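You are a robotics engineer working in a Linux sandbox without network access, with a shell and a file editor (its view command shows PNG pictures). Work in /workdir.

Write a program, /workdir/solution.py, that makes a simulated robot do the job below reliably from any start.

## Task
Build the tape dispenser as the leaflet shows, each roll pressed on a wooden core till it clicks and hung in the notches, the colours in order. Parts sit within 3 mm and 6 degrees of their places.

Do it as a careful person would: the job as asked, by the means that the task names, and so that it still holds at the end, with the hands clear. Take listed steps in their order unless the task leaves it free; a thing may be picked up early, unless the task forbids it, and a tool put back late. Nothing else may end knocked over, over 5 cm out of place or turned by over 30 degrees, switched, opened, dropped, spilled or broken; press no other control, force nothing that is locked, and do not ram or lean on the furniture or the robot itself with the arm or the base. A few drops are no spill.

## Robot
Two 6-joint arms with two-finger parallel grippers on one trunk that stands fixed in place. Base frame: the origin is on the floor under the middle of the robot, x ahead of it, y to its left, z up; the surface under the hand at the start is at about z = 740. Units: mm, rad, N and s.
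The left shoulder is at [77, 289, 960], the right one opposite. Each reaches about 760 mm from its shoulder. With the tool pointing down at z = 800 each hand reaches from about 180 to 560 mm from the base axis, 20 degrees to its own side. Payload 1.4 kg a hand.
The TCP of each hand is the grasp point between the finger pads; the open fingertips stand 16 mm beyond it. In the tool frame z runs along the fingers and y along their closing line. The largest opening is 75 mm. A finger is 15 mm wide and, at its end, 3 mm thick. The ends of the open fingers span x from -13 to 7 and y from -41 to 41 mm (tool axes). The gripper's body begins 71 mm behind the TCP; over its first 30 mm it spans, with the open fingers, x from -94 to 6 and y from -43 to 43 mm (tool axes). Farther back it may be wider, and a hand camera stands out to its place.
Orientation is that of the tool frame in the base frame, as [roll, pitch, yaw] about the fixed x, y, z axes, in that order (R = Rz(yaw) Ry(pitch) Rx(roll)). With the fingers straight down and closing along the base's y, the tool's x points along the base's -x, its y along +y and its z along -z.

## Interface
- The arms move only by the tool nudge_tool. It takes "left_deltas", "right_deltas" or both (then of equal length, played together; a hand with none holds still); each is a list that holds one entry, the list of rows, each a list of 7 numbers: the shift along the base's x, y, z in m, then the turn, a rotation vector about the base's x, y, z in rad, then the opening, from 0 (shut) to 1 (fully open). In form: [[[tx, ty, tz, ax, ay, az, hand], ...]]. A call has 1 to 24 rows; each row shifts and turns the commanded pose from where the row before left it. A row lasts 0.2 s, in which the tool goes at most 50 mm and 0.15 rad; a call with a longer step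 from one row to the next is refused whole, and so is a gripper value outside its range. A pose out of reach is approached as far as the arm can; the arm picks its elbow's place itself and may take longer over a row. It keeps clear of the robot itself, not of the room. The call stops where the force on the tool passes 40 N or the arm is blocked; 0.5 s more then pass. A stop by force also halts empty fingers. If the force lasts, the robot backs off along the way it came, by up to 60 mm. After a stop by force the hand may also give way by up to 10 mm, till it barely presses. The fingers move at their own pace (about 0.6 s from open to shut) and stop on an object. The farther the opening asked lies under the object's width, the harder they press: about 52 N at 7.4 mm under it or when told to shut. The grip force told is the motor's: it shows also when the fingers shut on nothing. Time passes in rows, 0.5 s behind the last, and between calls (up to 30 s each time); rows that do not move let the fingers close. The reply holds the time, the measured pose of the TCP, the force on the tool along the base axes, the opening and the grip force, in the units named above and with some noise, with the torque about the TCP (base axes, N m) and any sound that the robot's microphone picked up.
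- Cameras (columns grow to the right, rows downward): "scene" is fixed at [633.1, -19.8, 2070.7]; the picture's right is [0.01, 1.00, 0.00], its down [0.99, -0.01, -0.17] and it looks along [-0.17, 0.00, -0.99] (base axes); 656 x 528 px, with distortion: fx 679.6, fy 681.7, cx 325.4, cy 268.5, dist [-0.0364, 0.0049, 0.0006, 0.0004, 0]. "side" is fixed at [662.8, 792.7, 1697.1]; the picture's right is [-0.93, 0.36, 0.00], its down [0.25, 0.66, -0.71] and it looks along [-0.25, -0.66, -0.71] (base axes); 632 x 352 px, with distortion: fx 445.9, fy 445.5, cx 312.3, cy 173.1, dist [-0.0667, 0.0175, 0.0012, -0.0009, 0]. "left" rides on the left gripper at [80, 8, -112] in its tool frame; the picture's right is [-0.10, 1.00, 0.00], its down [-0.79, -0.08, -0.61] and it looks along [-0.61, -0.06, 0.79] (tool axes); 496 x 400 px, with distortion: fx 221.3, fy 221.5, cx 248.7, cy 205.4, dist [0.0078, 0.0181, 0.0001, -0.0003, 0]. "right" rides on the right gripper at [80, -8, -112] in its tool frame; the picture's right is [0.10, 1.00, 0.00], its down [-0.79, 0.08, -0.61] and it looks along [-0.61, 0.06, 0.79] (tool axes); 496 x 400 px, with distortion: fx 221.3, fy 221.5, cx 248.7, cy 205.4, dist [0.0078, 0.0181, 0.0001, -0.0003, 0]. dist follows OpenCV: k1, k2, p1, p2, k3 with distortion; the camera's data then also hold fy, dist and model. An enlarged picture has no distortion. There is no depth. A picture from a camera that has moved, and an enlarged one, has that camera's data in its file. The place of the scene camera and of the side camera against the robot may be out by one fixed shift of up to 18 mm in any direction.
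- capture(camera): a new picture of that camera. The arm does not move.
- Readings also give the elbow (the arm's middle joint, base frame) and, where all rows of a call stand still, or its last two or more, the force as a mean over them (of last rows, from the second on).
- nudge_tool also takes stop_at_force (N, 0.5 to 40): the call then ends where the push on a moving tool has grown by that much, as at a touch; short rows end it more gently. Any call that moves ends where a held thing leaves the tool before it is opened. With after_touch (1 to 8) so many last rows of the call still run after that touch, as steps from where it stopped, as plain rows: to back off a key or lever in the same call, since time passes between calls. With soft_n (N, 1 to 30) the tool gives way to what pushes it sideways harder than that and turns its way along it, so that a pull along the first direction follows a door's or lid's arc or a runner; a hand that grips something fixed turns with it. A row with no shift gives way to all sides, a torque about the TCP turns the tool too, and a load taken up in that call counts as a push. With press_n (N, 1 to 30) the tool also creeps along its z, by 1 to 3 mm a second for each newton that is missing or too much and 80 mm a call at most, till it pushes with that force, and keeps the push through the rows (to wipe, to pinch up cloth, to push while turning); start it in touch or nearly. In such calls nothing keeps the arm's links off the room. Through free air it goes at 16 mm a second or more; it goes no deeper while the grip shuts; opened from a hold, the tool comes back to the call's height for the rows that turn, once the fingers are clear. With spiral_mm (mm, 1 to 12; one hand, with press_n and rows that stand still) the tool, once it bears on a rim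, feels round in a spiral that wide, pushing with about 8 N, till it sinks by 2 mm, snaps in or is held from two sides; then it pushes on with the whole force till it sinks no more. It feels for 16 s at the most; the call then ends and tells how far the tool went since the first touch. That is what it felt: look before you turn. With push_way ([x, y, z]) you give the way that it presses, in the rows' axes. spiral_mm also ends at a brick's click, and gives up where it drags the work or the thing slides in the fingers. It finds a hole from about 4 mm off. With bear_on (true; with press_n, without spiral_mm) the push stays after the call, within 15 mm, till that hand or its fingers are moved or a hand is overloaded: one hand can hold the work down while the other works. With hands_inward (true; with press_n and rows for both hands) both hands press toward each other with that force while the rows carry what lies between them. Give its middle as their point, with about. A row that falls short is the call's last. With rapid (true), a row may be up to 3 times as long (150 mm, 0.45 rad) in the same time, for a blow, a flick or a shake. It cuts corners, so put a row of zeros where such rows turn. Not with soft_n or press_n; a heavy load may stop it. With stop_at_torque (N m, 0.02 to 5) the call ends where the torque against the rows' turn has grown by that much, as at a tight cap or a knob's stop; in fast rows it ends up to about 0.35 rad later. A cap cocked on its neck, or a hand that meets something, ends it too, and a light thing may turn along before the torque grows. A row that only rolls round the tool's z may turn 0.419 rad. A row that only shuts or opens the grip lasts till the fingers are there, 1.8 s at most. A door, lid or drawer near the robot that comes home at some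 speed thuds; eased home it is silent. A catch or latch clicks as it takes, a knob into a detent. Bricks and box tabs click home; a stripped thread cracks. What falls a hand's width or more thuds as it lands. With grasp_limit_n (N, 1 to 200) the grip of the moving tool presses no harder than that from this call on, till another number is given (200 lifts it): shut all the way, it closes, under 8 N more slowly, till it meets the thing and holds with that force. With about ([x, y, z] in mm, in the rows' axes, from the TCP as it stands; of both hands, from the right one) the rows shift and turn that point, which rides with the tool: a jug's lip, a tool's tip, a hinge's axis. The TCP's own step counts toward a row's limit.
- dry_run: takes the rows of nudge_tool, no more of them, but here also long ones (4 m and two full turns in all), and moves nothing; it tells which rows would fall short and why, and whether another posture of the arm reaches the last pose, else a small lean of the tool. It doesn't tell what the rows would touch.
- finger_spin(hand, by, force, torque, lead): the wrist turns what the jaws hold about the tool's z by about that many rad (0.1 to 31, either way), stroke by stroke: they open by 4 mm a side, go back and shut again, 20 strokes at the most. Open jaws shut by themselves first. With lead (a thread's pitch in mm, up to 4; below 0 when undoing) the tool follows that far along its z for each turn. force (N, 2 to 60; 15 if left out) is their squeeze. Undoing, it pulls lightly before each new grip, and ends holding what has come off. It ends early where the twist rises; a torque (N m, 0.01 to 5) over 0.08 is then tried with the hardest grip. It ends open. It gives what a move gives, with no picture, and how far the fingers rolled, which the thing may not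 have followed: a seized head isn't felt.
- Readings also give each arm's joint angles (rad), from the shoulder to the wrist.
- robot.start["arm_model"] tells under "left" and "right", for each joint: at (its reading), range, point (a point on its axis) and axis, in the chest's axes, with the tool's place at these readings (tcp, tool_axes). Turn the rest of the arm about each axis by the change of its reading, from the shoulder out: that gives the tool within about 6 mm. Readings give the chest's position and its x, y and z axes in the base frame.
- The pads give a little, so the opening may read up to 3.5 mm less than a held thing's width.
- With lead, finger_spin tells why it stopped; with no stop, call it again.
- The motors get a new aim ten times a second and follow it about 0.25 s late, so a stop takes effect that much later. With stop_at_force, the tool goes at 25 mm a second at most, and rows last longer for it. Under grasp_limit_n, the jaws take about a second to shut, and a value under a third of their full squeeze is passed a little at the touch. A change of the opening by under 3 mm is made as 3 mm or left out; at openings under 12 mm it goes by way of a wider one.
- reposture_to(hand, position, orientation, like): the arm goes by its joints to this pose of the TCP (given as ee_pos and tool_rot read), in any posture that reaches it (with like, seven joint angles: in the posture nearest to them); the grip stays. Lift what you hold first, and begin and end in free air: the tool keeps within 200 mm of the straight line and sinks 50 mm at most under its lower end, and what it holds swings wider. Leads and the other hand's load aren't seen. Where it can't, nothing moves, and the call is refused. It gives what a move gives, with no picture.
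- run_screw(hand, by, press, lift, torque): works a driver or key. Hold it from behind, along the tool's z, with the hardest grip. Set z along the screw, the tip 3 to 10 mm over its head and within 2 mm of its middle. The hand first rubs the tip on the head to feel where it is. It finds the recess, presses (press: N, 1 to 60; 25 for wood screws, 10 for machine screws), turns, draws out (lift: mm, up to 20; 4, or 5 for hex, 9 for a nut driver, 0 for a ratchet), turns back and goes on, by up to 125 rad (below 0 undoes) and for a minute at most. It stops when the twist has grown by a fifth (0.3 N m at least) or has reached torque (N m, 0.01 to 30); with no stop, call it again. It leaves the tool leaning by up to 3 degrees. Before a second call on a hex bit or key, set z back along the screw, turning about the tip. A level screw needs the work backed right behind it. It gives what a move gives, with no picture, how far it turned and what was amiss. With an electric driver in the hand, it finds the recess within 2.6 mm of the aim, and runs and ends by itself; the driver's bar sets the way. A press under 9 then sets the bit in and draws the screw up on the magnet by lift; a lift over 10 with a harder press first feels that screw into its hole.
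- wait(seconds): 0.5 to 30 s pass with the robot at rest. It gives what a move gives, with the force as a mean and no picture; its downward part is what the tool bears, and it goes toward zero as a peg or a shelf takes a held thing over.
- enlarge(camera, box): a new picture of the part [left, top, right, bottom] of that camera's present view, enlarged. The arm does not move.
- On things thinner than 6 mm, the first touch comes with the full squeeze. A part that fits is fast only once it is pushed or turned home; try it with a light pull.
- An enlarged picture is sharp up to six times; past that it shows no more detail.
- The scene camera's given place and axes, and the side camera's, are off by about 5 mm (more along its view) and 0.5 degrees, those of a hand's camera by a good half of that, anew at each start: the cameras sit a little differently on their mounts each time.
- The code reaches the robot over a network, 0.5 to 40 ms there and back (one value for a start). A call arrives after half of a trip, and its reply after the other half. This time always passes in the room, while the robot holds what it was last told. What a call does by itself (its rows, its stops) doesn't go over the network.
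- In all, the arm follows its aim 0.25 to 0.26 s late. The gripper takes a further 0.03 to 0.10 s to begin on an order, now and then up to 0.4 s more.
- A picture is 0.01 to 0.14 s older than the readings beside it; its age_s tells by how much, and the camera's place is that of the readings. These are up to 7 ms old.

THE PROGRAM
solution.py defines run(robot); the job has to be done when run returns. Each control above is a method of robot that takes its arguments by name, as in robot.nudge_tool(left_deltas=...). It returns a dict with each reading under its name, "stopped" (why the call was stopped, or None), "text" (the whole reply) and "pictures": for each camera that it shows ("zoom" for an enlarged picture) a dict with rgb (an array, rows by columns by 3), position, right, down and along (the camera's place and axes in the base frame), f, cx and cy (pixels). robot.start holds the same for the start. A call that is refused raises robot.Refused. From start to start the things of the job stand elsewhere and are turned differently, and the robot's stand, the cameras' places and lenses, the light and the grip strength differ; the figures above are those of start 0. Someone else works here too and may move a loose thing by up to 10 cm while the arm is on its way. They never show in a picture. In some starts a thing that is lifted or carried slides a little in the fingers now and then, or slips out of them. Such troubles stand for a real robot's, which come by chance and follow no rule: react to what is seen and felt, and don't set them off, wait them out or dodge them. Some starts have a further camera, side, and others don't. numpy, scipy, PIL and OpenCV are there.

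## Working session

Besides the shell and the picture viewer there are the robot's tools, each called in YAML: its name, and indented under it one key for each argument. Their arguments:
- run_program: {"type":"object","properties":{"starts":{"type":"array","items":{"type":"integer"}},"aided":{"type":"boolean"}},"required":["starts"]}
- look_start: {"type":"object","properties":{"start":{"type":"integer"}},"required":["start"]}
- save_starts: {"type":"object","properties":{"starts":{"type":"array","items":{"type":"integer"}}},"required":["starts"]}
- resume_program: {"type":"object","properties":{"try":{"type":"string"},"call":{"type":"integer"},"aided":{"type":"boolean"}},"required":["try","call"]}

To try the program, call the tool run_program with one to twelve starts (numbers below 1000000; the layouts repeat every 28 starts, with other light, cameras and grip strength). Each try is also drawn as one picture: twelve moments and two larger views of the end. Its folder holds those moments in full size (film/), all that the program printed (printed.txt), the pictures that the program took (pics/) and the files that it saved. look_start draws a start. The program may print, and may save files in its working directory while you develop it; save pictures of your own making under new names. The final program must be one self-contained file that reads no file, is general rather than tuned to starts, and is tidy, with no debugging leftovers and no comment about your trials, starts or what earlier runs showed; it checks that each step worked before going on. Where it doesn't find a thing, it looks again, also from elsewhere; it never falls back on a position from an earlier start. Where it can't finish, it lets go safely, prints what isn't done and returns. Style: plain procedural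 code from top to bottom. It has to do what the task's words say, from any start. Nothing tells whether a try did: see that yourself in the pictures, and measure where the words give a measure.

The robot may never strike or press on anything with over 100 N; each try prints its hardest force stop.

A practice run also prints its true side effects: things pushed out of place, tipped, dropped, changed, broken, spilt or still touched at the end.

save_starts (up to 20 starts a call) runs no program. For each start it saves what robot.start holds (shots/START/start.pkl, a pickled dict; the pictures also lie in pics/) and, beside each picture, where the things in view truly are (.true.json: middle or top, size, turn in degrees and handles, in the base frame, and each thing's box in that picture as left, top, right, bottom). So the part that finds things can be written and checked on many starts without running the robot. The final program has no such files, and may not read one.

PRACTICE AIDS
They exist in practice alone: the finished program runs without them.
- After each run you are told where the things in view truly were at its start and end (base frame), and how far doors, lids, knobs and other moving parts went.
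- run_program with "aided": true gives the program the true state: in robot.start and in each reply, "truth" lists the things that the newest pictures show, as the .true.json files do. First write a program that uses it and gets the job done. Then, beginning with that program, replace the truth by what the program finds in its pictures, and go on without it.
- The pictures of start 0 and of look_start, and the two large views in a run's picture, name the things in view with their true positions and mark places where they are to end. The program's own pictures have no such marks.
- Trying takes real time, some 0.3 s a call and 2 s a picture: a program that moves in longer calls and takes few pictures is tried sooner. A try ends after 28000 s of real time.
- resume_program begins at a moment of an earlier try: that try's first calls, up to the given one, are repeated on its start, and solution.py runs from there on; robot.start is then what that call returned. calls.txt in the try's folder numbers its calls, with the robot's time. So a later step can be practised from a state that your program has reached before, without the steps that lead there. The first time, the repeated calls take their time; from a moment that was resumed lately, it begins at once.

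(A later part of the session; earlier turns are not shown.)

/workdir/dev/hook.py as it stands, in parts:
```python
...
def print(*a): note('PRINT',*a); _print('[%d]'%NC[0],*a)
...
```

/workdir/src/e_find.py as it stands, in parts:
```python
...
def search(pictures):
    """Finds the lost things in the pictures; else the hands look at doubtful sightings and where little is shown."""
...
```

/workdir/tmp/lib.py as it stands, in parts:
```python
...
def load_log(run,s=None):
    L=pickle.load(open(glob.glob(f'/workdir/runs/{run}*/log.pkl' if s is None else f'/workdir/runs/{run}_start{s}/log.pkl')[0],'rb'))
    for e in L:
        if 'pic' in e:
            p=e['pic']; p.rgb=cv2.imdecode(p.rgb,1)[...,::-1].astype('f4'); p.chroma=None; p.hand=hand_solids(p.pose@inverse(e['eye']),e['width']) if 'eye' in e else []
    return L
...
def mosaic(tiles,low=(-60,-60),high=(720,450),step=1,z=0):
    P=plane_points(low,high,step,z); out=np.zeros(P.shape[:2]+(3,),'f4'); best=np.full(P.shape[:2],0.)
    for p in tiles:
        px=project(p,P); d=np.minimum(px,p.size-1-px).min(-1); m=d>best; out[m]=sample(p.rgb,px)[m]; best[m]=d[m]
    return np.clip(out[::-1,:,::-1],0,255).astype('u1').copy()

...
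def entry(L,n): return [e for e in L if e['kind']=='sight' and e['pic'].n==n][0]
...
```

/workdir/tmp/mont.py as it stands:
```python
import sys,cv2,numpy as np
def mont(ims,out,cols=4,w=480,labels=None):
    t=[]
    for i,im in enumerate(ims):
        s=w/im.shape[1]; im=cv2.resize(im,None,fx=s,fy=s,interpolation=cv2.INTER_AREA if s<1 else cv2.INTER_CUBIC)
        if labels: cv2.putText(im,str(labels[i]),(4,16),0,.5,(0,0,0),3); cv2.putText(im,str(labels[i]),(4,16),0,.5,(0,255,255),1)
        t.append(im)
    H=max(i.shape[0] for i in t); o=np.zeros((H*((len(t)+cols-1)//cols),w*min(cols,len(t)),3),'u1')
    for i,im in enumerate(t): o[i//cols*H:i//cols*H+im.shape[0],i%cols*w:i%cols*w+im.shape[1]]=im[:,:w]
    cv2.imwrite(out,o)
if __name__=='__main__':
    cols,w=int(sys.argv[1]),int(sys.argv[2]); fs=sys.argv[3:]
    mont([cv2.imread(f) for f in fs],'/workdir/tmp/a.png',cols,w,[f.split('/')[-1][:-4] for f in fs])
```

run_program:
  starts: [169,180,192,194,195,196,197,198,199,200,201,202]
  aided: true

```text
start 169: the program ran to its end; ended at 1022 s after 590 calls; force stops 0; side effects: none; picture: runs/030_start169/film.png
truly, at the start (base frame, mm): dispenser base middle [491.0, -152.0, 748.0], turned -135.0 degrees; notched cheek middle [694.0, 37.0, 772.0], turned -135.0 degrees; notched cheek middle [669.0, 11.0, 772.0], turned -135.0 degrees; notched cheek middle [643.0, -14.0, 772.0], turned -135.0 degrees; notched cheek middle [618.0, -40.0, 772.0], turned -135.0 degrees; notched cheek middle [593.0, -65.0, 772.0], turned -135.0 degrees; combed rail middle [555.0, 53.0, 757.0], turned -135.0 degrees; wooden core middle [459.0, -419.0, 754.0], turned 142.0 degrees; wooden core middle [370.0, -339.0, 761.0], turned -135.0 degrees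; wooden core middle [394.0, -121.0, 754.0], turned -136.0 degrees; wooden core middle [319.0, -288.0, 761.0], turned -135.0 degrees; red tape roll middle [322.0, -445.0, 747.0], turned -75.0 degrees; yellow tape roll middle [335.0, -82.0, 747.0], turned 62.0 degrees; green tape roll middle [255.0, -364.0, 747.0], turned -109.0 degrees; blue tape roll middle [431.0, -18.0, 747.0], turned -145.0 degrees; pink paper block middle [232.0, -475.0, 755.0], turned -136.0 degrees
truly, at the end (base frame, mm): dispenser base middle [496.0, -154.0, 748.0], turned -135.0 degrees; notched cheek middle [537.0, -112.0, 774.0], turned -135.0 degrees; notched cheek middle [516.0, -133.0, 774.0], turned -135.0 degrees; notched cheek middle [496.0, -153.0, 774.0], turned -135.0 degrees; notched cheek middle [475.0, -173.0, 774.0], turned -135.0 degrees; notched cheek middle [455.0, -194.0, 774.0], turned -135.0 degrees; combed rail middle [473.0, -130.0, 786.0], turned -135.0 degrees; wooden core middle [473.0, -192.0, 786.0], turned 135.0 degrees; wooden core middle [515.0, -151.0, 786.0], turned 135.0 degrees; wooden core middle [494.0, -172.0, 786.0], turned 136.0 degrees; wooden core middle [535.0, -131.0, 786.0], turned -45.0 degrees; red tape roll middle [535.0, -131.0, 786.0], turned -45.0 degrees; yellow tape roll middle [515.0, -151.0, 786.0], turned -45.0 degrees; green tape roll middle [494.0, -172.0, 786.0], turned 136.0 degrees; blue tape roll middle [473.0, -192.0, 786.0], turned 135.0 degrees; pink paper block middle [232.0, -475.0, 755.0], turned -136.0 degrees
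[590] the dispenser is built

start 180: the program ran to its end; ended at 1156 s after 652 calls; force stops 0; side effects: none; picture: runs/030_start180/film.png
truly, at the start (base frame, mm): dispenser base middle [525.0, -12.0, 748.0], turned 43.0 degrees; notched cheek middle [565.0, 267.0, 772.0], turned -90.0 degrees; notched cheek middle [565.0, 231.0, 772.0], turned -90.0 degrees; notched cheek middle [565.0, 195.0, 772.0], turned -90.0 degrees; notched cheek middle [565.0, 159.0, 772.0], turned -90.0 degrees; notched cheek middle [565.0, 123.0, 772.0], turned -90.0 degrees; combed rail middle [455.0, 180.0, 757.0], turned -90.0 degrees; wooden core middle [393.0, -204.0, 754.0], turned 115.0 degrees; wooden core middle [706.0, -286.0, 754.0], turned -172.0 degrees; wooden core middle [529.0, -152.0, 761.0], turned -90.0 degrees; wooden core middle [380.0, -35.0, 754.0], turned 22.0 degrees; red tape roll middle [772.0, -339.0, 747.0], turned -87.0 degrees; yellow tape roll middle [385.0, 57.0, 747.0], turned 108.0 degrees; green tape roll middle [554.0, -335.0, 747.0], turned -96.0 degrees; blue tape roll middle [465.0, -145.0, 747.0], turned -89.0 degrees; front cover middle [447.0, -504.0, 755.0], turned -89.0 degrees
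truly, at the end (base frame, mm): dispenser base middle [501.0, 0.0, 748.0], turned -89.0 degrees; notched cheek middle [500.0, 58.0, 774.0], turned -89.0 degrees; notched cheek middle [501.0, 29.0, 775.0], turned -89.0 degrees; notched cheek middle [501.0, 0.0, 774.0], turned -89.0 degrees; notched cheek middle [501.0, -29.0, 774.0], turned -89.0 degrees; notched cheek middle [502.0, -58.0, 774.0], turned -89.0 degrees; combed rail middle [468.0, 0.0, 786.0], turned -90.0 degrees; wooden core middle [513.0, -14.0, 786.0], turned 1.0 degrees; wooden core middle [513.0, -43.0, 786.0], turned -179.0 degrees; wooden core middle [512.0, 43.0, 786.0], turned 1.0 degrees; wooden core middle [513.0, 15.0, 786.0], turned -179.0 degrees; red tape roll middle [512.0, 43.0, 786.0], turned 1.0 degrees; yellow tape roll middle [513.0, 15.0, 786.0], turned 1.0 degrees; green tape roll middle [513.0, -14.0, 786.0], turned -179.0 degrees; blue tape roll middle [513.0, -43.0, 786.0], turned 1.0 degrees; front cover middle [447.0, -504.0, 755.0], turned -89.0 degrees
[652] the dispenser is built

start 192: the program ran to its end; ended at 969 s after 536 calls; force stops 0; side effects: none; picture: runs/030_start192/film.png
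truly, at the start (base frame, mm): dispenser base middle [467.0, -63.0, 748.0], turned -132.0 degrees; notched cheek middle [659.0, 143.0, 772.0], turned -135.0 degrees; notched cheek middle [634.0, 117.0, 772.0], turned -135.0 degrees; notched cheek middle [608.0, 92.0, 772.0], turned -135.0 degrees; notched cheek middle [583.0, 66.0, 772.0], turned -135.0 degrees; notched cheek middle [557.0, 41.0, 772.0], turned -135.0 degrees; combed rail middle [520.0, 159.0, 757.0], turned -135.0 degrees; wooden core middle [388.0, -179.0, 761.0], turned -135.0 degrees; wooden core middle [336.0, -315.0, 754.0], turned -17.0 degrees; wooden core middle [366.0, -416.0, 754.0], turned 106.0 degrees; wooden core middle [280.0, -135.0, 756.0], turned -89.0 degrees; red tape roll middle [194.0, -195.0, 747.0], turned -113.0 degrees; yellow tape roll middle [368.0, 6.0, 747.0], turned -112.0 degrees; green tape roll middle [262.0, -14.0, 747.0], turned -57.0 degrees; blue tape roll middle [401.0, 95.0, 747.0], turned -163.0 degrees; leaflet middle [587.0, -177.0, 873.0], turned -135.0 degrees
truly, at the end (base frame, mm): dispenser base middle [467.0, -63.0, 748.0], turned -132.0 degrees; notched cheek middle [506.0, -20.0, 775.0], turned -132.0 degrees; notched cheek middle [486.0, -41.0, 774.0], turned -133.0 degrees; notched cheek middle [467.0, -63.0, 774.0], turned -132.0 degrees; notched cheek middle [447.0, -84.0, 775.0], turned -132.0 degrees; notched cheek middle [428.0, -105.0, 775.0], turned -133.0 degrees; combed rail middle [443.0, -40.0, 786.0], turned -132.0 degrees; wooden core middle [505.0, -39.0, 786.0], turned -42.0 degrees; wooden core middle [485.0, -60.0, 786.0], turned 138.0 degrees; wooden core middle [446.0, -102.0, 786.0], turned 138.0 degrees; wooden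 core middle [465.0, -81.0, 786.0], turned 138.0 degrees; red tape roll middle [505.0, -39.0, 786.0], turned 138.0 degrees; yellow tape roll middle [485.0, -60.0, 786.0], turned 138.0 degrees; green tape roll middle [465.0, -81.0, 786.0], turned 138.0 degrees; blue tape roll middle [446.0, -102.0, 786.0], turned 138.0 degrees; leaflet middle [107.0, -658.0, 873.0], turned -135.0 degrees
[536] the dispenser is built

start 194: the program ran to its end; ended at 1059 s after 594 calls; force stops 0; side effects: none; picture: runs/030_start194/film.png
truly, at the start (base frame, mm): dispenser base middle [448.0, -18.0, 748.0], turned -40.0 degrees; notched cheek middle [659.0, 143.0, 772.0], turned -135.0 degrees; notched cheek middle [634.0, 118.0, 772.0], turned -135.0 degrees; notched cheek middle [608.0, 92.0, 772.0], turned -135.0 degrees; notched cheek middle [583.0, 67.0, 772.0], turned -135.0 degrees; notched cheek middle [557.0, 41.0, 772.0], turned -135.0 degrees; combed rail middle [520.0, 159.0, 757.0], turned -135.0 degrees; wooden core middle [404.0, 133.0, 754.0], turned -130.0 degrees; wooden core middle [244.0, -218.0, 754.0], turned 104.0 degrees; wooden core middle [425.0, -129.0, 754.0], turned -148.0 degrees; wooden core middle [275.0, -126.0, 754.0], turned 158.0 degrees; red tape roll middle [285.0, -284.0, 747.0], turned -122.0 degrees; yellow tape roll middle [306.0, -59.0, 747.0], turned -132.0 degrees; green tape roll middle [331.0, -357.0, 747.0], turned -167.0 degrees; blue tape roll middle [269.0, 2.0, 747.0], turned -123.0 degrees; leaflet middle [587.0, -177.0, 873.0], turned -135.0 degrees
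truly, at the end (base frame, mm): dispenser base middle [426.0, -3.0, 748.0], turned -135.0 degrees; notched cheek middle [467.0, 37.0, 774.0], turned -135.0 degrees; notched cheek middle [447.0, 17.0, 774.0], turned -135.0 degrees; notched cheek middle [427.0, -4.0, 774.0], turned -135.0 degrees; notched cheek middle [406.0, -23.0, 774.0], turned -135.0 degrees; notched cheek middle [385.0, -44.0, 774.0], turned -135.0 degrees; combed rail middle [403.0, 20.0, 786.0], turned -135.0 degrees; wooden core middle [404.0, -43.0, 786.0], turned -45.0 degrees; wooden core middle [446.0, -2.0, 786.0], turned -45.0 degrees; wooden core middle [465.0, 19.0, 786.0], turned 136.0 degrees; wooden core middle [424.0, -22.0, 786.0], turned 135.0 degrees; red tape roll middle [465.0, 19.0, 786.0], turned 136.0 degrees; yellow tape roll middle [446.0, -2.0, 786.0], turned 135.0 degrees; green tape roll middle [424.0, -22.0, 786.0], turned 135.0 degrees; blue tape roll middle [404.0, -43.0, 786.0], turned 135.0 degrees; leaflet middle [107.0, -658.0, 873.0], turned -135.0 degrees
[594] the dispenser is built

start 195: the program ran to its end; ended at 1056 s after 565 calls; force stops 0; side effects: none; picture: runs/030_start195/film.png
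truly, at the start (base frame, mm): dispenser base middle [363.0, 171.0, 748.0], turned -84.0 degrees; notched cheek middle [365.0, 467.0, 772.0], turned -90.0 degrees; notched cheek middle [365.0, 431.0, 772.0], turned -90.0 degrees; notched cheek middle [365.0, 395.0, 772.0], turned -90.0 degrees; notched cheek middle [365.0, 359.0, 772.0], turned -90.0 degrees; notched cheek middle [365.0, 323.0, 772.0], turned -90.0 degrees; combed rail middle [255.0, 380.0, 757.0], turned -90.0 degrees; wooden core middle [419.0, -122.0, 754.0], turned 54.0 degrees; wooden core middle [323.0, -108.0, 754.0], turned -2.0 degrees; wooden core middle [186.0, 56.0, 754.0], turned -42.0 degrees; wooden core middle [329.0, -28.0, 761.0], turned -90.0 degrees; red tape roll middle [541.0, -101.0, 747.0], turned -37.0 degrees; yellow tape roll middle [244.0, 252.0, 747.0], turned 117.0 degrees; green tape roll middle [261.0, -12.0, 747.0], turned 68.0 degrees; blue tape roll middle [226.0, 154.0, 747.0], turned -27.0 degrees; pink paper block middle [400.0, -222.0, 755.0], turned -91.0 degrees
truly, at the end (base frame, mm): dispenser base middle [363.0, 171.0, 748.0], turned -84.0 degrees; notched cheek middle [357.0, 228.0, 774.0], turned -83.0 degrees; notched cheek middle [360.0, 200.0, 774.0], turned -83.0 degrees; notched cheek middle [363.0, 171.0, 774.0], turned -83.0 degrees; notched cheek middle [366.0, 142.0, 774.0], turned -84.0 degrees; notched cheek middle [369.0, 114.0, 775.0], turned -84.0 degrees; combed rail middle [331.0, 167.0, 786.0], turned -84.0 degrees; wooden core middle [377.0, 158.0, 786.0], turned 6.0 degrees; wooden core middle [374.0, 186.0, 786.0], turned 7.0 degrees; wooden core middle [379.0, 130.0, 786.0], turned -173.0 degrees; wooden core middle [371.0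, 216.0, 786.0], turned 7.0 degrees; red tape roll middle [371.0, 216.0, 786.0], turned 7.0 degrees; yellow tape roll middle [374.0, 186.0, 786.0], turned 7.0 degrees; green tape roll middle [377.0, 158.0, 786.0], turned -174.0 degrees; blue tape roll middle [379.0, 130.0, 786.0], turned 7.0 degrees; thumb nut middle [215.0, -464.0, 747.0], turned -90.0 degrees
[565] the dispenser is built

start 196: the program ran to its end; ended at 1076 s after 612 calls; force stops 0; side effects: none; picture: runs/030_start196/film.png
truly, at the start (base frame, mm): dispenser base middle [426.0, -74.0, 748.0], turned -136.0 degrees; notched cheek middle [624.0, 108.0, 772.0], turned -135.0 degrees; notched cheek middle [598.0, 82.0, 772.0], turned -135.0 degrees; notched cheek middle [573.0, 57.0, 772.0], turned -135.0 degrees; notched cheek middle [547.0, 31.0, 772.0], turned -135.0 degrees; notched cheek middle [522.0, 6.0, 772.0], turned -135.0 degrees; combed rail middle [484.0, 124.0, 757.0], turned -135.0 degrees; wooden core middle [302.0, 24.0, 754.0], turned 118.0 degrees; wooden core middle [271.0, -331.0, 754.0], turned -2.0 degrees; wooden core middle [377.0, 44.0, 754.0], turned 98.0 degrees; wooden core middle [377.0, 135.0, 754.0], turned 51.0 degrees; red tape roll middle [368.0, -408.0, 747.0], turned 143.0 degrees; yellow tape roll middle [230.0, -55.0, 747.0], turned 105.0 degrees; green tape roll middle [206.0, -292.0, 747.0], turned -139.0 degrees; blue tape roll middle [187.0, -154.0, 747.0], turned -127.0 degrees; leaflet middle [558.0, -210.0, 873.0], turned -136.0 degrees
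truly, at the end (base frame, mm): dispenser base middle [426.0, -74.0, 748.0], turned -136.0 degrees; notched cheek middle [467.0, -34.0, 774.0], turned -136.0 degrees; notched cheek middle [446.0, -54.0, 774.0], turned -137.0 degrees; notched cheek middle [425.0, -74.0, 774.0], turned -136.0 degrees; notched cheek middle [405.0, -94.0, 774.0], turned -136.0 degrees; notched cheek middle [384.0, -114.0, 774.0], turned -137.0 degrees; combed rail middle [403.0, -50.0, 786.0], turned -137.0 degrees; wooden core middle [464.0, -53.0, 786.0], turned 134.0 degrees; wooden core middle [423.0, -93.0, 786.0], turned -46.0 degrees; wooden core middle [444.0, -73.0, 786.0], turned -47.0 degrees; wooden core middle [402.0, -113.0, 786.0], turned -46.0 degrees; red tape roll middle [464.0, -53.0, 786.0], turned -46.0 degrees; yellow tape roll middle [444.0, -73.0, 786.0], turned -47.0 degrees; green tape roll middle [423.0, -93.0, 786.0], turned 134.0 degrees; blue tape roll middle [402.0, -113.0, 786.0], turned 134.0 degrees; green paper block middle [92.0, -451.0, 755.0], turned -136.0 degrees
[612] the dispenser is built

start 197: the program ran to its end; ended at 1146 s after 684 calls; force stops 0; side effects: none; picture: runs/030_start197/film.png
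truly, at the start (base frame, mm): dispenser base middle [491.0, -152.0, 748.0], turned -135.0 degrees; notched cheek middle [694.0, 37.0, 772.0], turned -135.0 degrees; notched cheek middle [669.0, 11.0, 772.0], turned -135.0 degrees; notched cheek middle [643.0, -14.0, 772.0], turned -135.0 degrees; notched cheek middle [618.0, -40.0, 772.0], turned -135.0 degrees; notched cheek middle [593.0, -65.0, 772.0], turned -135.0 degrees; combed rail middle [555.0, 53.0, 757.0], turned -135.0 degrees; wooden core middle [459.0, -419.0, 754.0], turned 142.0 degrees; wooden core middle [370.0, -339.0, 761.0], turned -135.0 degrees; wooden core middle [394.0, -121.0, 754.0], turned -136.0 degrees; wooden core middle [319.0, -288.0, 761.0], turned -135.0 degrees; red tape roll middle [322.0, -445.0, 747.0], turned -75.0 degrees; yellow tape roll middle [335.0, -82.0, 747.0], turned 62.0 degrees; green tape roll middle [255.0, -364.0, 747.0], turned -109.0 degrees; blue tape roll middle [431.0, -18.0, 747.0], turned -145.0 degrees; pink paper block middle [232.0, -475.0, 755.0], turned -136.0 degrees
truly, at the end (base frame, mm): dispenser base middle [494.0, -156.0, 748.0], turned -138.0 degrees; notched cheek middle [537.0, -117.0, 774.0], turned -138.0 degrees; notched cheek middle [515.0, -137.0, 774.0], turned -138.0 degrees; notched cheek middle [494.0, -156.0, 774.0], turned -138.0 degrees; notched cheek middle [472.0, -176.0, 774.0], turned -138.0 degrees; notched cheek middle [451.0, -195.0, 774.0], turned -138.0 degrees; combed rail middle [472.0, -132.0, 786.0], turned -138.0 degrees; wooden core middle [469.0, -194.0, 786.0], turned 132.0 degrees; wooden core middle [513.0, -155.0, 786.0], turned 132.0 degrees; wooden core middle [492.0, -174.0, 786.0], turned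 132.0 degrees; wooden core middle [534.0, -135.0, 786.0], turned 133.0 degrees; red tape roll middle [534.0, -135.0, 786.0], turned 133.0 degrees; yellow tape roll middle [513.0, -155.0, 786.0], turned -48.0 degrees; green tape roll middle [492.0, -174.0, 786.0], turned 132.0 degrees; blue tape roll middle [469.0, -194.0, 786.0], turned 132.0 degrees; pink paper block middle [232.0, -475.0, 755.0], turned -136.0 degrees
[511] mishap: the core is not where it was
[520] mishap: the core is not where it was
[684] the dispenser is built

start 198: the program ran to its end; ended at 994 s after 551 calls; force stops 0; side effects: none; picture: runs/030_start198/film.png
truly, at the start (base frame, mm): dispenser base middle [486.0, -37.0, 748.0], turned -66.0 degrees; notched cheek middle [694.0, 107.0, 772.0], turned -135.0 degrees; notched cheek middle [669.0, 82.0, 772.0], turned -135.0 degrees; notched cheek middle [643.0, 57.0, 772.0], turned -135.0 degrees; notched cheek middle [618.0, 31.0, 772.0], turned -135.0 degrees; notched cheek middle [593.0, 6.0, 772.0], turned -135.0 degrees; combed rail middle [555.0, 124.0, 757.0], turned -135.0 degrees; wooden core middle [424.0, -214.0, 761.0], turned -135.0 degrees; wooden core middle [370.0, -268.0, 761.0], turned -135.0 degrees; wooden core middle [383.0, -123.0, 756.0], turned 85.0 degrees; wooden core middle [364.0, -399.0, 754.0], turned -12.0 degrees; red tape roll middle [287.0, -319.0, 747.0], turned -106.0 degrees; yellow tape roll middle [344.0, 24.0, 747.0], turned 73.0 degrees; green tape roll middle [224.0, -220.0, 747.0], turned -119.0 degrees; blue tape roll middle [299.0, -101.0, 747.0], turned -139.0 degrees; pink paper block middle [232.0, -404.0, 755.0], turned -136.0 degrees
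truly, at the end (base frame, mm): dispenser base middle [475.0, -50.0, 748.0], turned -135.0 degrees; notched cheek middle [515.0, -9.0, 774.0], turned -135.0 degrees; notched cheek middle [495.0, -29.0, 774.0], turned -135.0 degrees; notched cheek middle [474.0, -50.0, 774.0], turned -135.0 degrees; notched cheek middle [454.0, -70.0, 774.0], turned -135.0 degrees; notched cheek middle [433.0, -90.0, 775.0], turned -135.0 degrees; combed rail middle [451.0, -26.0, 786.0], turned -135.0 degrees; wooden core middle [513.0, -27.0, 786.0], turned 135.0 degrees; wooden core middle [494.0, -47.0, 786.0], turned 135.0 degrees; wooden core middle [452.0, -89.0, 786.0], turned -45.0 degrees; wooden core middle [472.0, -68.0, 786.0], turned -45.0 degrees; red tape roll middle [513.0, -27.0, 786.0], turned 135.0 degrees; yellow tape roll middle [494.0, -47.0, 786.0], turned -45.0 degrees; green tape roll middle [472.0, -68.0, 786.0], turned 135.0 degrees; blue tape roll middle [452.0, -89.0, 786.0], turned 135.0 degrees; green paper block middle [163.0, -451.0, 755.0], turned -136.0 degrees
[56] mishap: the base is not where it was
[551] the dispenser is built

start 199: the program ran to its end; ended at 1327 s after 644 calls; force stops 0; side effects: none; picture: runs/030_start199/film.png
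truly, at the start (base frame, mm): dispenser base middle [497.0, -149.0, 748.0], turned -138.0 degrees; notched cheek middle [694.0, 37.0, 772.0], turned -135.0 degrees; notched cheek middle [669.0, 11.0, 772.0], turned -135.0 degrees; notched cheek middle [643.0, -14.0, 772.0], turned -135.0 degrees; notched cheek middle [618.0, -40.0, 772.0], turned -135.0 degrees; notched cheek middle [593.0, -65.0, 772.0], turned -135.0 degrees; combed rail middle [555.0, 53.0, 757.0], turned -135.0 degrees; wooden core middle [430.0, -453.0, 754.0], turned 8.0 degrees; wooden core middle [278.0, -150.0, 754.0], turned -42.0 degrees; wooden core middle [358.0, -129.0, 754.0], turned -78.0 degrees; wooden core middle [298.0, -82.0, 754.0], turned 162.0 degrees; red tape roll middle [301.0, -416.0, 747.0], turned 3.0 degrees; yellow tape roll middle [423.0, -20.0, 747.0], turned -98.0 degrees; green tape roll middle [261.0, -330.0, 747.0], turned -160.0 degrees; blue tape roll middle [221.0, -208.0, 747.0], turned -115.0 degrees; leaflet middle [623.0, -283.0, 873.0], turned -135.0 degrees
truly, at the end (base frame, mm): dispenser base middle [475.0, -144.0, 748.0], turned -136.0 degrees; notched cheek middle [517.0, -104.0, 775.0], turned -136.0 degrees; notched cheek middle [496.0, -124.0, 775.0], turned -136.0 degrees; notched cheek middle [475.0, -144.0, 775.0], turned -136.0 degrees; notched cheek middle [454.0, -164.0, 774.0], turned -136.0 degrees; notched cheek middle [433.0, -184.0, 774.0], turned -136.0 degrees; combed rail middle [452.0, -120.0, 786.0], turned -136.0 degrees; wooden core middle [430.0, -453.0, 754.0], turned 8.0 degrees; wooden core middle [493.0, -142.0, 786.0], turned 134.0 degrees; wooden core middle [318.0, -288.0, 761.0], turned -118.0 degrees; wooden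 core middle [515.0, -123.0, 786.0], turned -46.0 degrees; red tape roll middle [515.0, -123.0, 786.0], turned -46.0 degrees; yellow tape roll middle [493.0, -142.0, 786.0], turned 134.0 degrees; green tape roll middle [398.0, -69.0, 747.0], turned -80.0 degrees; blue tape roll middle [221.0, -208.0, 747.0], turned -115.0 degrees; green paper block middle [163.0, -522.0, 755.0], turned -136.0 degrees
[481] mishap: the core is not where it was
[523] mishap: not found: core
[560] mishap: not found: core
[596] mishap: not found: core
[626] mishap: not found: core
[644] not done: pressing the green roll onto a core, hanging the green roll, pressing the blue roll onto a core, hanging the blue roll

start 200: the program ran to its end; ended at 1189 s after 665 calls; force stops 0; side effects: none; picture: runs/030_start200/film.png
truly, at the start (base frame, mm): dispenser base middle [451.0, -63.0, 748.0], turned 146.0 degrees; notched cheek middle [694.0, 107.0, 772.0], turned -135.0 degrees; notched cheek middle [669.0, 82.0, 772.0], turned -135.0 degrees; notched cheek middle [643.0, 57.0, 772.0], turned -135.0 degrees; notched cheek middle [618.0, 31.0, 772.0], turned -135.0 degrees; notched cheek middle [593.0, 6.0, 772.0], turned -135.0 degrees; combed rail middle [555.0, 124.0, 757.0], turned -135.0 degrees; wooden core middle [450.0, -438.0, 754.0], turned 75.0 degrees; wooden core middle [404.0, -393.0, 754.0], turned -53.0 degrees; wooden core middle [249.0, -81.0, 754.0], turned 171.0 degrees; wooden core middle [297.0, -190.0, 756.0], turned -140.0 degrees; red tape roll middle [281.0, -339.0, 747.0], turned -127.0 degrees; yellow tape roll middle [325.0, -113.0, 747.0], turned -134.0 degrees; green tape roll middle [233.0, -267.0, 747.0], turned -135.0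 degrees; blue tape roll middle [207.0, -141.0, 747.0], turned -105.0 degrees; leaflet middle [623.0, -213.0, 873.0], turned -135.0 degrees
truly, at the end (base frame, mm): dispenser base middle [463.0, -59.0, 748.0], turned -134.0 degrees; notched cheek middle [504.0, -17.0, 774.0], turned -134.0 degrees; notched cheek middle [484.0, -38.0, 775.0], turned -135.0 degrees; notched cheek middle [463.0, -59.0, 774.0], turned -134.0 degrees; notched cheek middle [443.0, -79.0, 774.0], turned -135.0 degrees; notched cheek middle [423.0, -100.0, 774.0], turned -134.0 degrees; combed rail middle [440.0, -36.0, 786.0], turned -135.0 degrees; wooden core middle [442.0, -98.0, 786.0], turned -44.0 degrees; wooden core middle [461.0, -78.0, 786.0], turned 137.0 degrees; wooden core middle [502.0, -36.0, 786.0], turned -45.0 degrees; wooden core middle [482.0, -56.0, 786.0], turned 136.0 degrees; red tape roll middle [502.0, -36.0, 786.0], turned 135.0 degrees; yellow tape roll middle [482.0, -56.0, 786.0], turned 136.0 degrees; green tape roll middle [461.0, -78.0, 786.0], turned 137.0 degrees; blue tape roll middle [442.0, -98.0, 786.0], turned 136.0 degrees; green paper block middle [163.0, -451.0, 755.0], turned -136.0 degrees
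[89] mishap: the cheek has moved
[133] mishap: the cheek has moved
[170] mishap: the cheek has moved
[204] mishap: the cheek has moved
[240] mishap: the cheek has moved
[665] the dispenser is built

start 201: the program ran to its end; ended at 1059 s after 587 calls; force stops 0; side effects: none; picture: runs/030_start201/film.png
truly, at the start (base frame, mm): dispenser base middle [497.0, -88.0, 748.0], turned -146.0 degrees; notched cheek middle [694.0, 107.0, 772.0], turned -135.0 degrees; notched cheek middle [669.0, 82.0, 772.0], turned -135.0 degrees; notched cheek middle [643.0, 57.0, 772.0], turned -135.0 degrees; notched cheek middle [618.0, 31.0, 772.0], turned -135.0 degrees; notched cheek middle [593.0, 6.0, 772.0], turned -135.0 degrees; combed rail middle [555.0, 124.0, 757.0], turned -135.0 degrees; wooden core middle [424.0, -214.0, 761.0], turned -135.0 degrees; wooden core middle [355.0, -307.0, 755.0], turned 157.0 degrees; wooden core middle [454.0, 65.0, 754.0], turned 180.0 degrees; wooden core middle [347.0, -95.0, 754.0], turned -152.0 degrees; red tape roll middle [458.0, -433.0, 747.0], turned -61.0 degrees; yellow tape roll middle [404.0, -16.0, 747.0], turned -170.0 degrees; green tape roll middle [209.0, -203.0, 747.0], turned -120.0 degrees; blue tape roll middle [296.0, -21.0, 747.0], turned -4.0 degrees; pink paper block middle [232.0, -404.0, 755.0], turned -136.0 degrees
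truly, at the end (base frame, mm): dispenser base middle [495.0, -88.0, 748.0], turned -147.0 degrees; notched cheek middle [543.0, -55.0, 774.0], turned -147.0 degrees; notched cheek middle [519.0, -71.0, 774.0], turned -147.0 degrees; notched cheek middle [495.0, -87.0, 774.0], turned -146.0 degrees; notched cheek middle [471.0, -103.0, 774.0], turned -147.0 degrees; notched cheek middle [447.0, -119.0, 774.0], turned -147.0 degrees; combed rail middle [477.0, -60.0, 786.0], turned -146.0 degrees; wooden core middle [538.0, -74.0, 786.0], turned -57.0 degrees; wooden core middle [490.0, -105.0, 786.0], turned -56.0 degrees; wooden core middle [465.0, -122.0, 786.0], turned -56.0 degrees; wooden core middle [513.0, -89.0, 786.0], turned 124.0 degrees; red tape roll middle [538.0, -74.0, 786.0], turned -57.0 degrees; yellow tape roll middle [513.0, -89.0, 786.0], turned -56.0 degrees; green tape roll middle [490.0, -105.0, 786.0], turned 124.0 degrees; blue tape roll middle [465.0, -122.0, 786.0], turned 124.0 degrees; green paper block middle [163.0, -451.0, 755.0], turned -136.0 degrees
[587] the dispenser is built

start 202: the program ran to its end; ended at 1115 s after 658 calls; force stops 0; side effects: none; picture: runs/030_start202/film.png
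truly, at the start (base frame, mm): dispenser base middle [505.0, -60.0, 748.0], turned -90.0 degrees; notched cheek middle [515.0, 217.0, 772.0], turned -90.0 degrees; notched cheek middle [515.0, 181.0, 772.0], turned -90.0 degrees; notched cheek middle [515.0, 145.0, 772.0], turned -90.0 degrees; notched cheek middle [515.0, 109.0, 772.0], turned -90.0 degrees; notched cheek middle [515.0, 73.0, 772.0], turned -90.0 degrees; combed rail middle [405.0, 130.0, 757.0], turned -90.0 degrees; wooden core middle [462.0, -167.0, 756.0], turned -24.0 degrees; wooden core middle [356.0, -1.0, 754.0], turned -81.0 degrees; wooden core middle [331.0, 91.0, 754.0], turned -62.0 degrees; wooden core middle [518.0, -371.0, 754.0], turned 131.0 degrees; red tape roll middle [408.0, -83.0, 747.0], turned 84.0 degrees; yellow tape roll middle [373.0, -194.0, 747.0], turned -19.0 degrees; green tape roll middle [676.0, -376.0, 747.0], turned -156.0 degrees; blue tape roll middle [358.0, -273.0, 747.0], turned -125.0 degrees; front cover middle [397.0, -554.0, 755.0], turned -89.0 degrees
truly, at the end (base frame, mm): dispenser base middle [505.0, -58.0, 748.0], turned -90.0 degrees; notched cheek middle [505.0, 0.0, 774.0], turned -90.0 degrees; notched cheek middle [505.0, -29.0, 774.0], turned -90.0 degrees; notched cheek middle [506.0, -58.0, 774.0], turned -90.0 degrees; notched cheek middle [506.0, -87.0, 775.0], turned -90.0 degrees; notched cheek middle [506.0, -116.0, 775.0], turned -90.0 degrees; combed rail middle [472.0, -58.0, 786.0], turned -89.0 degrees; wooden core middle [519.0, -101.0, 786.0], turned 0.0 degrees; wooden core middle [517.0, -15.0, 786.0], turned -180.0 degrees; wooden core middle [518.0, -72.0, 786.0], turned -180.0 degrees; wooden core middle [518.0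, -43.0, 786.0], turned 1.0 degrees; red tape roll middle [517.0, -15.0, 786.0], turned 0.0 degrees; yellow tape roll middle [518.0, -43.0, 786.0], turned -179.0 degrees; green tape roll middle [518.0, -72.0, 786.0], turned -180.0 degrees; blue tape roll middle [519.0, -101.0, 786.0], turned -2.0 degrees; front cover middle [397.0, -554.0, 755.0], turned -89.0 degrees
[644] mishap: the base is not where it was
[658] the dispenser is built
```

```bash
cd /workdir; python - <<'E'
import re
def part(s,a,b,w=170):
    L=open(f'runs/030_start{s}/debug.txt').read().split('\n'); n=0
    for l in L:
        m=re.search(r'(?:call|sight|send) (\d+)',l)
        if m: n=int(m[1])
        if a<=n<=b: print(l[:w])
part(199,440,500); print('.....'); part(197,500,530)
E
grep -h "^final" runs/030_*/debug.txt | cut -c1-260
```

```text
    sight 443 left n=247 jump [0.2 0.1 -0.2 | -0.0 -0.0 0.0] tcp [307.  150.6 107.4] w 15.8
      fit yellow roll 0.59/85 [-0.2 0.0 0.1 | 0.0 -0.0 0.0] +- [0.8 0.1 1.3] ERR [-0.18 -0.21  0.43] tilt 90/89.9
      fit yellow roll 0.59/85 [-1.0 -0.0 1.4 | 0.0 -0.0 -0.0] +- [3.  0.1 2.8] ERR [-0.98 -0.21  1.76] tilt 90/89.9
      hold [-0.2 -0.0 0.2 | -0.0 0.1 -0.0] ERR [ 0.06 -0.21  0.32] tilt 90/89.9 
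      fit base 0.79/268 [0.0 0.2 0.0 | -0.0 -0.0 0.0] +- [0.1 0.2 0.1] ERR [-0.18  0.11 -0.32] tilt 0/0.0
   -> [0.6 1.0 31.0 | 0.2 -0.1 -0.0]
  bear_down left 0  (call 443, t 754, real 1077)
   -> [-0.1 -0.0 0.2 | 0.0 -0.0 0.1] F [-0.  1.  2.]
  let_go left base  (call 444, t 758, real 1082)
  confirm left yellow roll  (call 446, t 762, real 1084)
    sight 447 left n=286 jump [0.1 -0.6 -0.5 | -0.1 0.0 -0.0] tcp [306.6 149.4 125.1] w 28.1
      fit base 0.74/135 [0.0 -0.4 -0.0 | 0.0 0.0 -0.1] +- [0.2 0.4 0.1] ERR [-0.18 -0.25 -0.33] tilt 0/0.0
      fit yellow roll 0.74/85 [-0.1 -0.0 0.0 | -0.0 -0.0 -0.0] +- [0.5 0.3 0.1] ERR [-0.29  1.01 -0.73] tilt 90/90.0
press_roll green roll green  (call 447, t 762, real 1086)
stand_core green roll  (call 447, t 762, real 1086)
  pick core right  (call 447, t 762, real 1097)
    sight 453 right n=1735 jump [0.1 -0.2 -0.1 | -0.0 -0.0 0.0] tcp [392.   59.2  75.7] w 50.8
      fit core 0.80/126 [-0.4 -0.0 -0.0 | -0.0 -0.0 -0.0] +- [0.2 0.2 0.1] ERR [-0.05  0.06 -0.28] tilt 0/0.0
    sight 455 right n=1729 jump [0.0 -0.2 0.0 | -0.0 -0.0 0.0] tcp [391.7  59.6  58.3] w 50.8
      fit core 0.80/125 [0.0 0.0 0.0 | -0.0 -0.0 0.0] +- [0.2 0.2 0.1] ERR [-0.06  0.03 -0.28] tilt 0/0.0
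    sight 459 right n=1508 jump [-0.2 0.5 -0.0 | 0.1 0.0 0.0] tcp [391.7  61.2  72.7] w 29.4
      fit core 0.80/108 [-0.7 -0.0 0.6 | -0.0 -0.2 -0.0] +- [0.7 0.1 1.1] ERR [-0.35  0.69  1.69] tilt 1/0.4
      fit core 0.80/108 [-1.9 0.0 2.7 | -0.0 -0.6 0.0] +- [1.3 0.1 1.7] ERR [-1.62  0.72  3.76] tilt 1/0.1
      hold [-0.1 -0.0 0.9 | -0.0 -0.3 -0.0] ERR [-0.35  0.69  1.69] tilt 1/0.4 
   -> tilt 0 w 29.4 in-hand [-0.1 -0.0 0.9 | -0.0 -0.3 -0.0]
  line_up right False  (call 459, t 790, real 1114)
    sight 461 right n=1695 jump [0.2 -0.1 0.1 | -0.0 -0.0 -0.1] tcp [533.9 143.1  83.3] w 29.4
      fit core 0.73/108 [-0.3 -0.0 0.2 | 0.0 -0.2 0.0] +- [0.7 0.1 1.1] ERR [-0.55  0.1   1.34] tilt 1/0.3
      fit core 0.73/107 [-0.3 0.0 0.8 | -0.0 -1.9 0.0] +- [1.3 0.1 1.7] ERR [-0.91  0.11  1.93] tilt 1/1.8
      hold [-0.1 0.0 0.9 | -0.0 -0.3 -0.0] ERR [-0.21  0.1   1.12] tilt 1/0.4 
      fit jig 0.88/265 [-0.0 0.0 -0.0 | 0.0 -0.0 -0.0] +- [0.1 0.1 0. ] 
    sight 463 right n=1445 jump [0.1 0.1 0.1 | 0.0 -0.0 0.0] tcp [535.4 142.8  49.5] w 29.4
      fit core 0.70/108 [-0.1 -0.0 0.3 | 0.0 -0.3 0.0] +- [0.7 0.1 1. ] ERR [-0.01  0.34  1.21] tilt 1/0.4
      fit core 0.69/108 [-0.1 -0.0 0.6 | 0.0 -1.3 0.0] +- [1.3 0.1 1.8] ERR [-0.2   0.34  1.43] tilt 1/0.9
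      hold [-0.1 -0.0 0.9 | -0.0 -0.3 0.0] ERR [0.15 0.35 0.88] tilt 1/0.5 
      fit jig 0.86/210 [-0.0 -0.0 -0.0 | -0.0 -0.0 0.0] +- [0.1 0.1 0. ] 
    sight 465 right n=1334 jump [0.2 -0.2 -0.0 | -0.0 -0.0 -0.0] tcp [534.  143.1  40.6] w 29.4
      fit core 0.69/108 [-0.1 -0.0 0.3 | 0.0 -0.3 0.0] +- [0.7 0.1 1. ] ERR [-0.25  0.14  1.1 ] tilt 1/0.1
      fit core 0.69/108 [0.0 -0.0 0.4 | 0.0 -1.3 0.0] +- [1.3 0.1 1.8] ERR [-0.36  0.15  1.21] tilt 1/1.0
      hold [-0.1 0.0 0.9 | -0.0 -0.3 0.0] ERR [-0.1   0.16  0.84] tilt 1/0.3 
      fit jig 0.83/205 [0.0 -0.0 -0.0 | -0.0 -0.0 0.0] +- [0.1 0.1 0. ] 
   -> [0.5 -0.3 7.2 | -0.1 -0.3 -0.2]
  bear_down right 3.0  (call 465, t 797, real 1123)
   -> [-0.2 0.3 -1.7 | 0.2 0.1 -0.2] F [1. 0. 4.]
  let_go right jig  (call 466, t 800, real 1126)
  confirm right core  (call 468, t 803, real 1128)
    sight 469 right n=1698 jump [-0.4 0.3 0.0 | 0.0 0.1 -0.1] tcp [531.9 144.6  82.4] w 40.6
      fit jig 0.88/222 [-0.0 0.1 -0.0 | 0.0 -0.0 -0.0] +- [0.1 0.1 0. ] 
      fit core 0.72/128 [-1.1 0.1 -0.0 | -0.0 -0.0 0.0] +- [0.2 0.2 0.1] ERR [ 0.12 -0.6  -0.01] tilt 0/0.0
  pick green roll right  (call 469, t 803, real 1129)
    sight 472 right n=1365 jump [-0.2 -0.4 -0.2 | -0.0 0.0 0.1] tcp [604.6 132.2  68.3] w 65.3
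      fit green roll 0.83/250 [-0.2 0.1 0.0 | 0.0 -0.0 0.0] +- [0.1 0.1 0.1] ERR [-0.02  0.44  0.52] tilt 0/0.0
    sight 474 right n=1277 jump [-0.3 0.3 0.2 | 0.1 0.1 -0.1] tcp [601.7 137.5  52.4] w 65.3
      fit green roll 0.84/250 [-0.0 0.0 0.0 | 0.0 -0.0 -0.0] +- [0.1 0.1 0.1] ERR [-0.03  0.43  0.52] tilt 0/0.0
    sight 479 right n=1291 jump [0.3 0.2 0.1 | 0.0 -0.1 0.0] tcp [601.4 137.2  70. ] w 45.9
      fit green roll 0.77/238 [0.3 0.1 -0.7 | -0.0 -0.2 0.0] +- [0.6 0.1 1. ] ERR [0.41 0.2  0.11] tilt 0/0.4
      fit green roll 0.78/238 [1.0 0.0 -1.6 | -0.0 -0.8 0.0] +- [1.  0.1 1.4] ERR [ 0.94  0.18 -0.8 ] tilt 0/1.0
      hold [0.4 0.1 -0.2 | -0.0 -0.2 0.0] ERR [0.41 0.2  0.11] tilt 0/0.4 
   -> tilt 9 w 45.9 in-hand [0.4 0.1 -0.2 | -0.0 -0.2 0.0]
    sight 481 right n=1684 jump [-0.2 -0.0 0.2 | -0.0 0.1 -0.1] tcp [530.1 146.4  85. ] w 45.9
      fit core 0.45/28 [0.2 -0.1 0.0 | 0.0 0.0 -0.0] +- [0.5 0.5 0.1] ERR [ 0.04 -0.43 -0.01] tilt 0/0.0
      fit core 0.47/55 [-10.2 1.3 -0.0 | -0.0 -0.0 -0.0] +- [0.7 0.6 0.1] ERR [ 7.12 -8.16 -0.01] tilt 0/0.0
PRINT mishap: the core is not where it was
look_again   (call 481, t 818, real 1143)
search   (call 488, t 824, real 1153)
    sight 492 left n=1725 jump [-0.7 0.0 0.0 | 0.0 0.0 0.0] tcp [494.6  40.7 135.5] w 74.9
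    sight 495 left n=657 jump [0.4 0.8 0.2 | 0.1 -0.0 -0.1] tcp [ 56.9 -39.2 140.8] w 74.9
    sight 498 left n=1050 jump [-0.1 -0.1 -0.1 | -0.0 0.0 0.0] tcp [291.4 -43.7 103.7] w 74.9
.....
    sight 500 right n=1987 jump [-0.4 0.2 -0.3 | 0.0 0.1 -0.1] tcp [533.9 143.2  82.6] w 40.6
      fit jig 0.86/223 [-0.0 0.0 0.0 | 0.0 -0.0 -0.0] +- [0.1 0.1 0. ] 
      fit core 0.71/127 [-1.1 -0.1 -0.0 | -0.0 -0.0 -0.0] +- [0.2 0.2 0.1] ERR [ 0.42 -0.32  0.01] tilt 0/0.0
  pick green roll right  (call 500, t 835, real 1183)
    sight 503 right n=973 jump [-0.2 -1.0 0.1 | -0.2 0.0 -0.0] tcp [631.7 155.2  69.3] w 65.8
      fit green roll 0.83/251 [-0.1 0.0 0.0 | 0.0 -0.0 -0.0] +- [0.1 0.1 0.1] ERR [ 0.47 -0.38  0.51] tilt 0/0.0
    sight 505 right n=980 jump [-0.2 0.6 0.1 | 0.1 0.0 -0.1] tcp [631.6 157.   53. ] w 65.8
      fit green roll 0.83/250 [-0.0 -0.1 0.0 | 0.0 -0.0 0.0] +- [0.1 0.1 0.1] ERR [ 0.52 -0.39  0.51] tilt 0/0.0
    sight 509 right n=702 jump [0.3 0.1 -0.0 | 0.0 -0.1 0.0] tcp [631.2 157.3  68.5] w 46.7
      fit green roll 0.75/240 [0.2 0.1 -0.7 | -0.0 -0.2 0.0] +- [0.6 0.1 0.9] ERR [ 0.37 -0.25  0.01] tilt 0/0.6
      fit green roll 0.75/240 [0.9 0.0 -1.6 | -0.0 -1.0 0.0] +- [0.9 0.1 1.4] ERR [ 0.89 -0.28 -0.94] tilt 0/1.3
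      hold [0.3 0.1 -1.8 | -0.0 -0.4 0.0] ERR [ 0.37 -0.25  0.01] tilt 0/0.6 
   -> tilt 9 w 46.7 in-hand [0.3 0.1 -1.8 | -0.0 -0.4 0.0]
    sight 511 right n=1822 jump [-0.1 0.1 0.2 | 0.0 0.1 -0.1] tcp [532.  145.5  82.4] w 46.7
      fit core 0.40/24 [0.3 -0.1 0.0 | 0.0 0.0 0.0] +- [0.5 0.7 0.1] ERR [ 0.25 -0.1   0.01] tilt 0/0.0
      fit core 0.41/55 [-11.1 2.4 -0.0 | -0.0 -0.0 -0.0] +- [0.7 0.5 0.1] ERR [ 7.39 -9.29  0.01] tilt 0/0.0
PRINT mishap: the core is not where it was
look_again   (call 511, t 851, real 1198)
search   (call 518, t 857, real 1212)
press_roll green roll green  (call 518, t 857, real 1222)
stand_core green roll  (call 518, t 857, real 1222)
    sight 520 right n=1842 jump [-0.1 0.2 -0.0 | 0.0 0.1 0.0] tcp [531.2 145.6  81. ] w 46.7
      fit core 0.39/24 [0.3 0.2 -0.0 | -0.0 0.0 -0.0] +- [0.5 0.6 0.1] ERR [ 0.2  -0.14  0.01] tilt 0/0.0
      fit core 0.42/51 [7.9 -7.5 -0.0 | 0.0 0.0 0.0] +- [0.7 0.8 0.1] ERR [ 7.8  -7.8   0.01] tilt 0/0.0
PRINT mishap: the core is not where it was
look_again   (call 520, t 869, real 1232)
search   (call 527, t 874, real 1243)
put_down green roll  (call 527, t 874, real 1249)
    sight 530 right n=1439 jump [-0.1 0.1 0.1 | 0.0 0.1 0.1] tcp [332.3  74.   69.3] w 46.7
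      fit green roll 0.82/240 [0.2 0.0 -0.2 | -0.0 -0.1 0.0] +- [0.6 0.1 0.9] ERR [ 0.6  -0.19 -0.02] tilt 0/0.4
      fit green roll 0.83/240 [0.5 0.0 -0.6 | -0.0 -0.3 0.0] +- [0.9 0.1 1.3] ERR [ 0.79 -0.21 -0.36] tilt 0/0.7
      hold [0.3 -0.0 -1.8 | -0.0 -0.4 0.0] ERR [ 0.4  -0.24  0.2 ] tilt 0/0.3 
final base 0.85/791 red r 0.73/193 yello 0.73/95 green 0.69/114 blue  0.71/243 cheek 0.59/529 cheek 0.54/379 cheek 0.60/389 cheek 0.61/411 cheek 0.75/522 rail 0.86/505
final base 0.89/309 red r 0.67/158 yello 0.65/168 green 0.59/168 blue  0.78/78 cheek 0.78/424 cheek 0.53/424 cheek 0.50/405 cheek 0.42/317 cheek 0.54/257 rail 0.82/268
final base 0.87/818 red r 0.77/166 yello 0.77/195 green 0.72/182 blue  0.79/181 cheek 0.54/770 cheek 0.54/606 cheek 0.56/593 cheek 0.53/633 cheek 0.60/689 rail 0.84/691
final base 0.87/948 red r 0.76/195 yello 0.76/194 green 0.70/194 blue  0.79/169 cheek 0.61/873 cheek 0.61/697 cheek 0.58/718 cheek 0.61/633 cheek 0.79/623 rail 0.85/645
final base 0.86/984 red r 0.71/137 yello 0.72/137 green 0.68/148 blue  0.79/164 cheek 0.54/892 cheek 0.57/683 cheek 0.59/558 cheek 0.56/703 cheek 0.66/700 rail 0.84/674
final base 0.85/866 red r 0.70/126 yello 0.71/101 green 0.68/138 blue  0.82/147 cheek 0.52/718 cheek 0.62/462 cheek 0.60/448 cheek 0.57/497 cheek 0.79/527 rail 0.81/602
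final base 0.84/1123 red r 0.75/138 yello 0.75/140 green 0.68/133 blue  0.72/311 cheek 0.58/744 cheek 0.56/547 cheek 0.60/554 cheek 0.56/601 cheek 0.74/637 rail 0.86/703
final base 0.86/826 red r 0.75/194 yello 0.76/172 green 0.71/218 blue  0.80/208 cheek 0.53/906 cheek 0.55/721 cheek 0.55/671 cheek 0.52/674 cheek 0.71/703 rail 0.82/654
final base 0.87/1073 red r 0.77/191 yello 0.78/220 green 0.84/509 blue  0.85/418 core 0.80/333 cheek 0.58/862 cheek 0.56/689 cheek 0.53/802 cheek 0.55/974 cheek 0.74/871 rail 0.86/835
final base 0.88/659 red r 0.70/123 yello 0.70/102 green 0.69/120 blue  0.80/127 cheek 0.55/550 cheek 0.62/449 cheek 0.56/302 cheek 0.56/477 cheek 0.77/489 rail 0.78/313
final base 0.86/1053 red r 0.75/161 yello 0.76/132 green 0.68/163 blue  0.80/177 cheek 0.54/842 cheek 0.54/652 cheek 0.55/601 cheek 0.56/564 cheek 0.69/600 rail 0.84/683
final base 0.90/793 red r 0.67/284 yello 0.74/189 green 0.73/184 blue  0.79/100 cheek 0.78/716 cheek 0.61/590 cheek 0.50/472 cheek 0.48/416 cheek 0.53/454 rail 0.83/456
```

```bash
cd /workdir; cat > tmp/part.py <<'E'
import re,sys
def part(r,s,a,b,w=150,skip=None):
    L=open(f'/workdir/runs/{r}_start{s}/debug.txt').read().split('\n'); n=0
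    for l in L:
        m=re.search(r'(?:call|sight|send) (\d+)',l)
        if m: n=int(m[1])
        if a<=n<=b and not(skip and re.search(skip,l)): print(l[:w])
if __name__=='__main__': part(sys.argv[1],sys.argv[2],int(sys.argv[3]),int(sys.argv[4]),skip=sys.argv[5] if len(sys.argv)>5 else None)
E
python tmp/part.py 030 199 488 530; python - <<'E'
exec(open('/workdir/tmp/lib.py').read())
L=load_log('030',199)
for n in (481,492,):
    e=entry(L,n); print(n,[(a,p[:3,3].round().tolist()) for a,s,p in e['things'] if 'core' in a or 'roll' in a or 'jig' in a])
e=[e for e in L if e['kind']=='final'][0]; print([(a,p[:3,3].round().tolist()) for a,s,p in e['things'] if 'core' in a])
T=[e['pic'] for e in L if e['kind']=='scene'][7:13]
cv2.imwrite('tmp/a.png',mosaic(T,(300,-60),(720,450),0.6))
E
```

```text
search   (call 488, t 824, real 1153)
    sight 492 left n=1725 jump [-0.7 0.0 0.0 | 0.0 0.0 0.0] tcp [494.6  40.7 135.5] w 74.9
    sight 495 left n=657 jump [0.4 0.8 0.2 | 0.1 -0.0 -0.1] tcp [ 56.9 -39.2 140.8] w 74.9
    sight 498 left n=1050 jump [-0.1 -0.1 -0.1 | -0.0 0.0 0.0] tcp [291.4 -43.7 103.7] w 74.9
    sight 501 left n=587 jump [0.7 0.4 -0.4 | 0.0 -0.1 -0.1] tcp [  9.  -22.9 167.3] w 74.9
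    sight 504 left n=914 jump [-0.5 -0.1 -0.2 | -0.0 0.1 0.0] tcp [186.6 -17.1  96.6] w 74.9
    sight 507 left n=1536 jump [0.3 -0.4 -0.4 | -0.1 -0.0 -0.0] tcp [433.4  18.3 130.4] w 74.9
    sight 510 left n=627 jump [0.5 0.6 -0.1 | 0.0 -0.1 -0.1] tcp [ 72.2 -25.9 145.6] w 74.9
    sight 513 left n=1300 jump [-0.1 -0.2 -0.5 | -0.1 -0.0 0.0] tcp [514.6  14.  153.3] w 74.9
    sight 516 left n=1186 jump [-0.3 0.0 -0.4 | -0.0 0.0 -0.0] tcp [199.2 -46.  114.1] w 74.9
    sight 520 left n=431 jump [0.4 0.7 -0.1 | 0.1 -0.1 -0.1] tcp [  5.1 -98.7 153.8] w 74.9
    sight 523 left n=1733 jump [0.0 0.2 0.0 | 0.0 -0.0 0.0] tcp [357.4  61.  110.2] w 74.9
PRINT mishap: not found: core
look_again   (call 523, t 958, real 1366)
481 [('jig', [495.0, 180.0, -0.0]), ('red roll', [262.0, 167.0, 45.0]), ('yellow roll', [292.0, 166.0, 45.0]), ('green roll', [532.0, 144.0, 65.0]), ('blue roll', [546.0, 18.0, 0.0]), ('core', [534.0, 143.0, 7.0]), ('core', [571.0, 339.0, -0.0])]
492 [('jig', [495.0, 180.0, -0.0]), ('red roll', [262.0, 167.0, 45.0]), ('yellow roll', [292.0, 166.0, 45.0]), ('green roll', [765.0, 180.0, 334.0]), ('blue roll', [546.0, 18.0, 0.0]), ('core', [533.0, 143.0, 7.0]), ('core', [571.0, 339.0, -0.0])]
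[('core', [533.0, 143.0, 7.0]), ('core', [571.0, 339.0, -0.0])]Traceback (most recent call last):
  File "<stdin>", line 7, in <module>
  File "<string>", line 38, in mosaic
  File "/workdir/src/b_camera.py", line 30, in project
    local = (np.asarray(points, float) - picture.pose[:3, 3]) @ picture.pose[:3, :3]
                                         ~~~~~~~~~~~~^^^^^^^
TypeError: 'NoneType' object is not subscriptable
```

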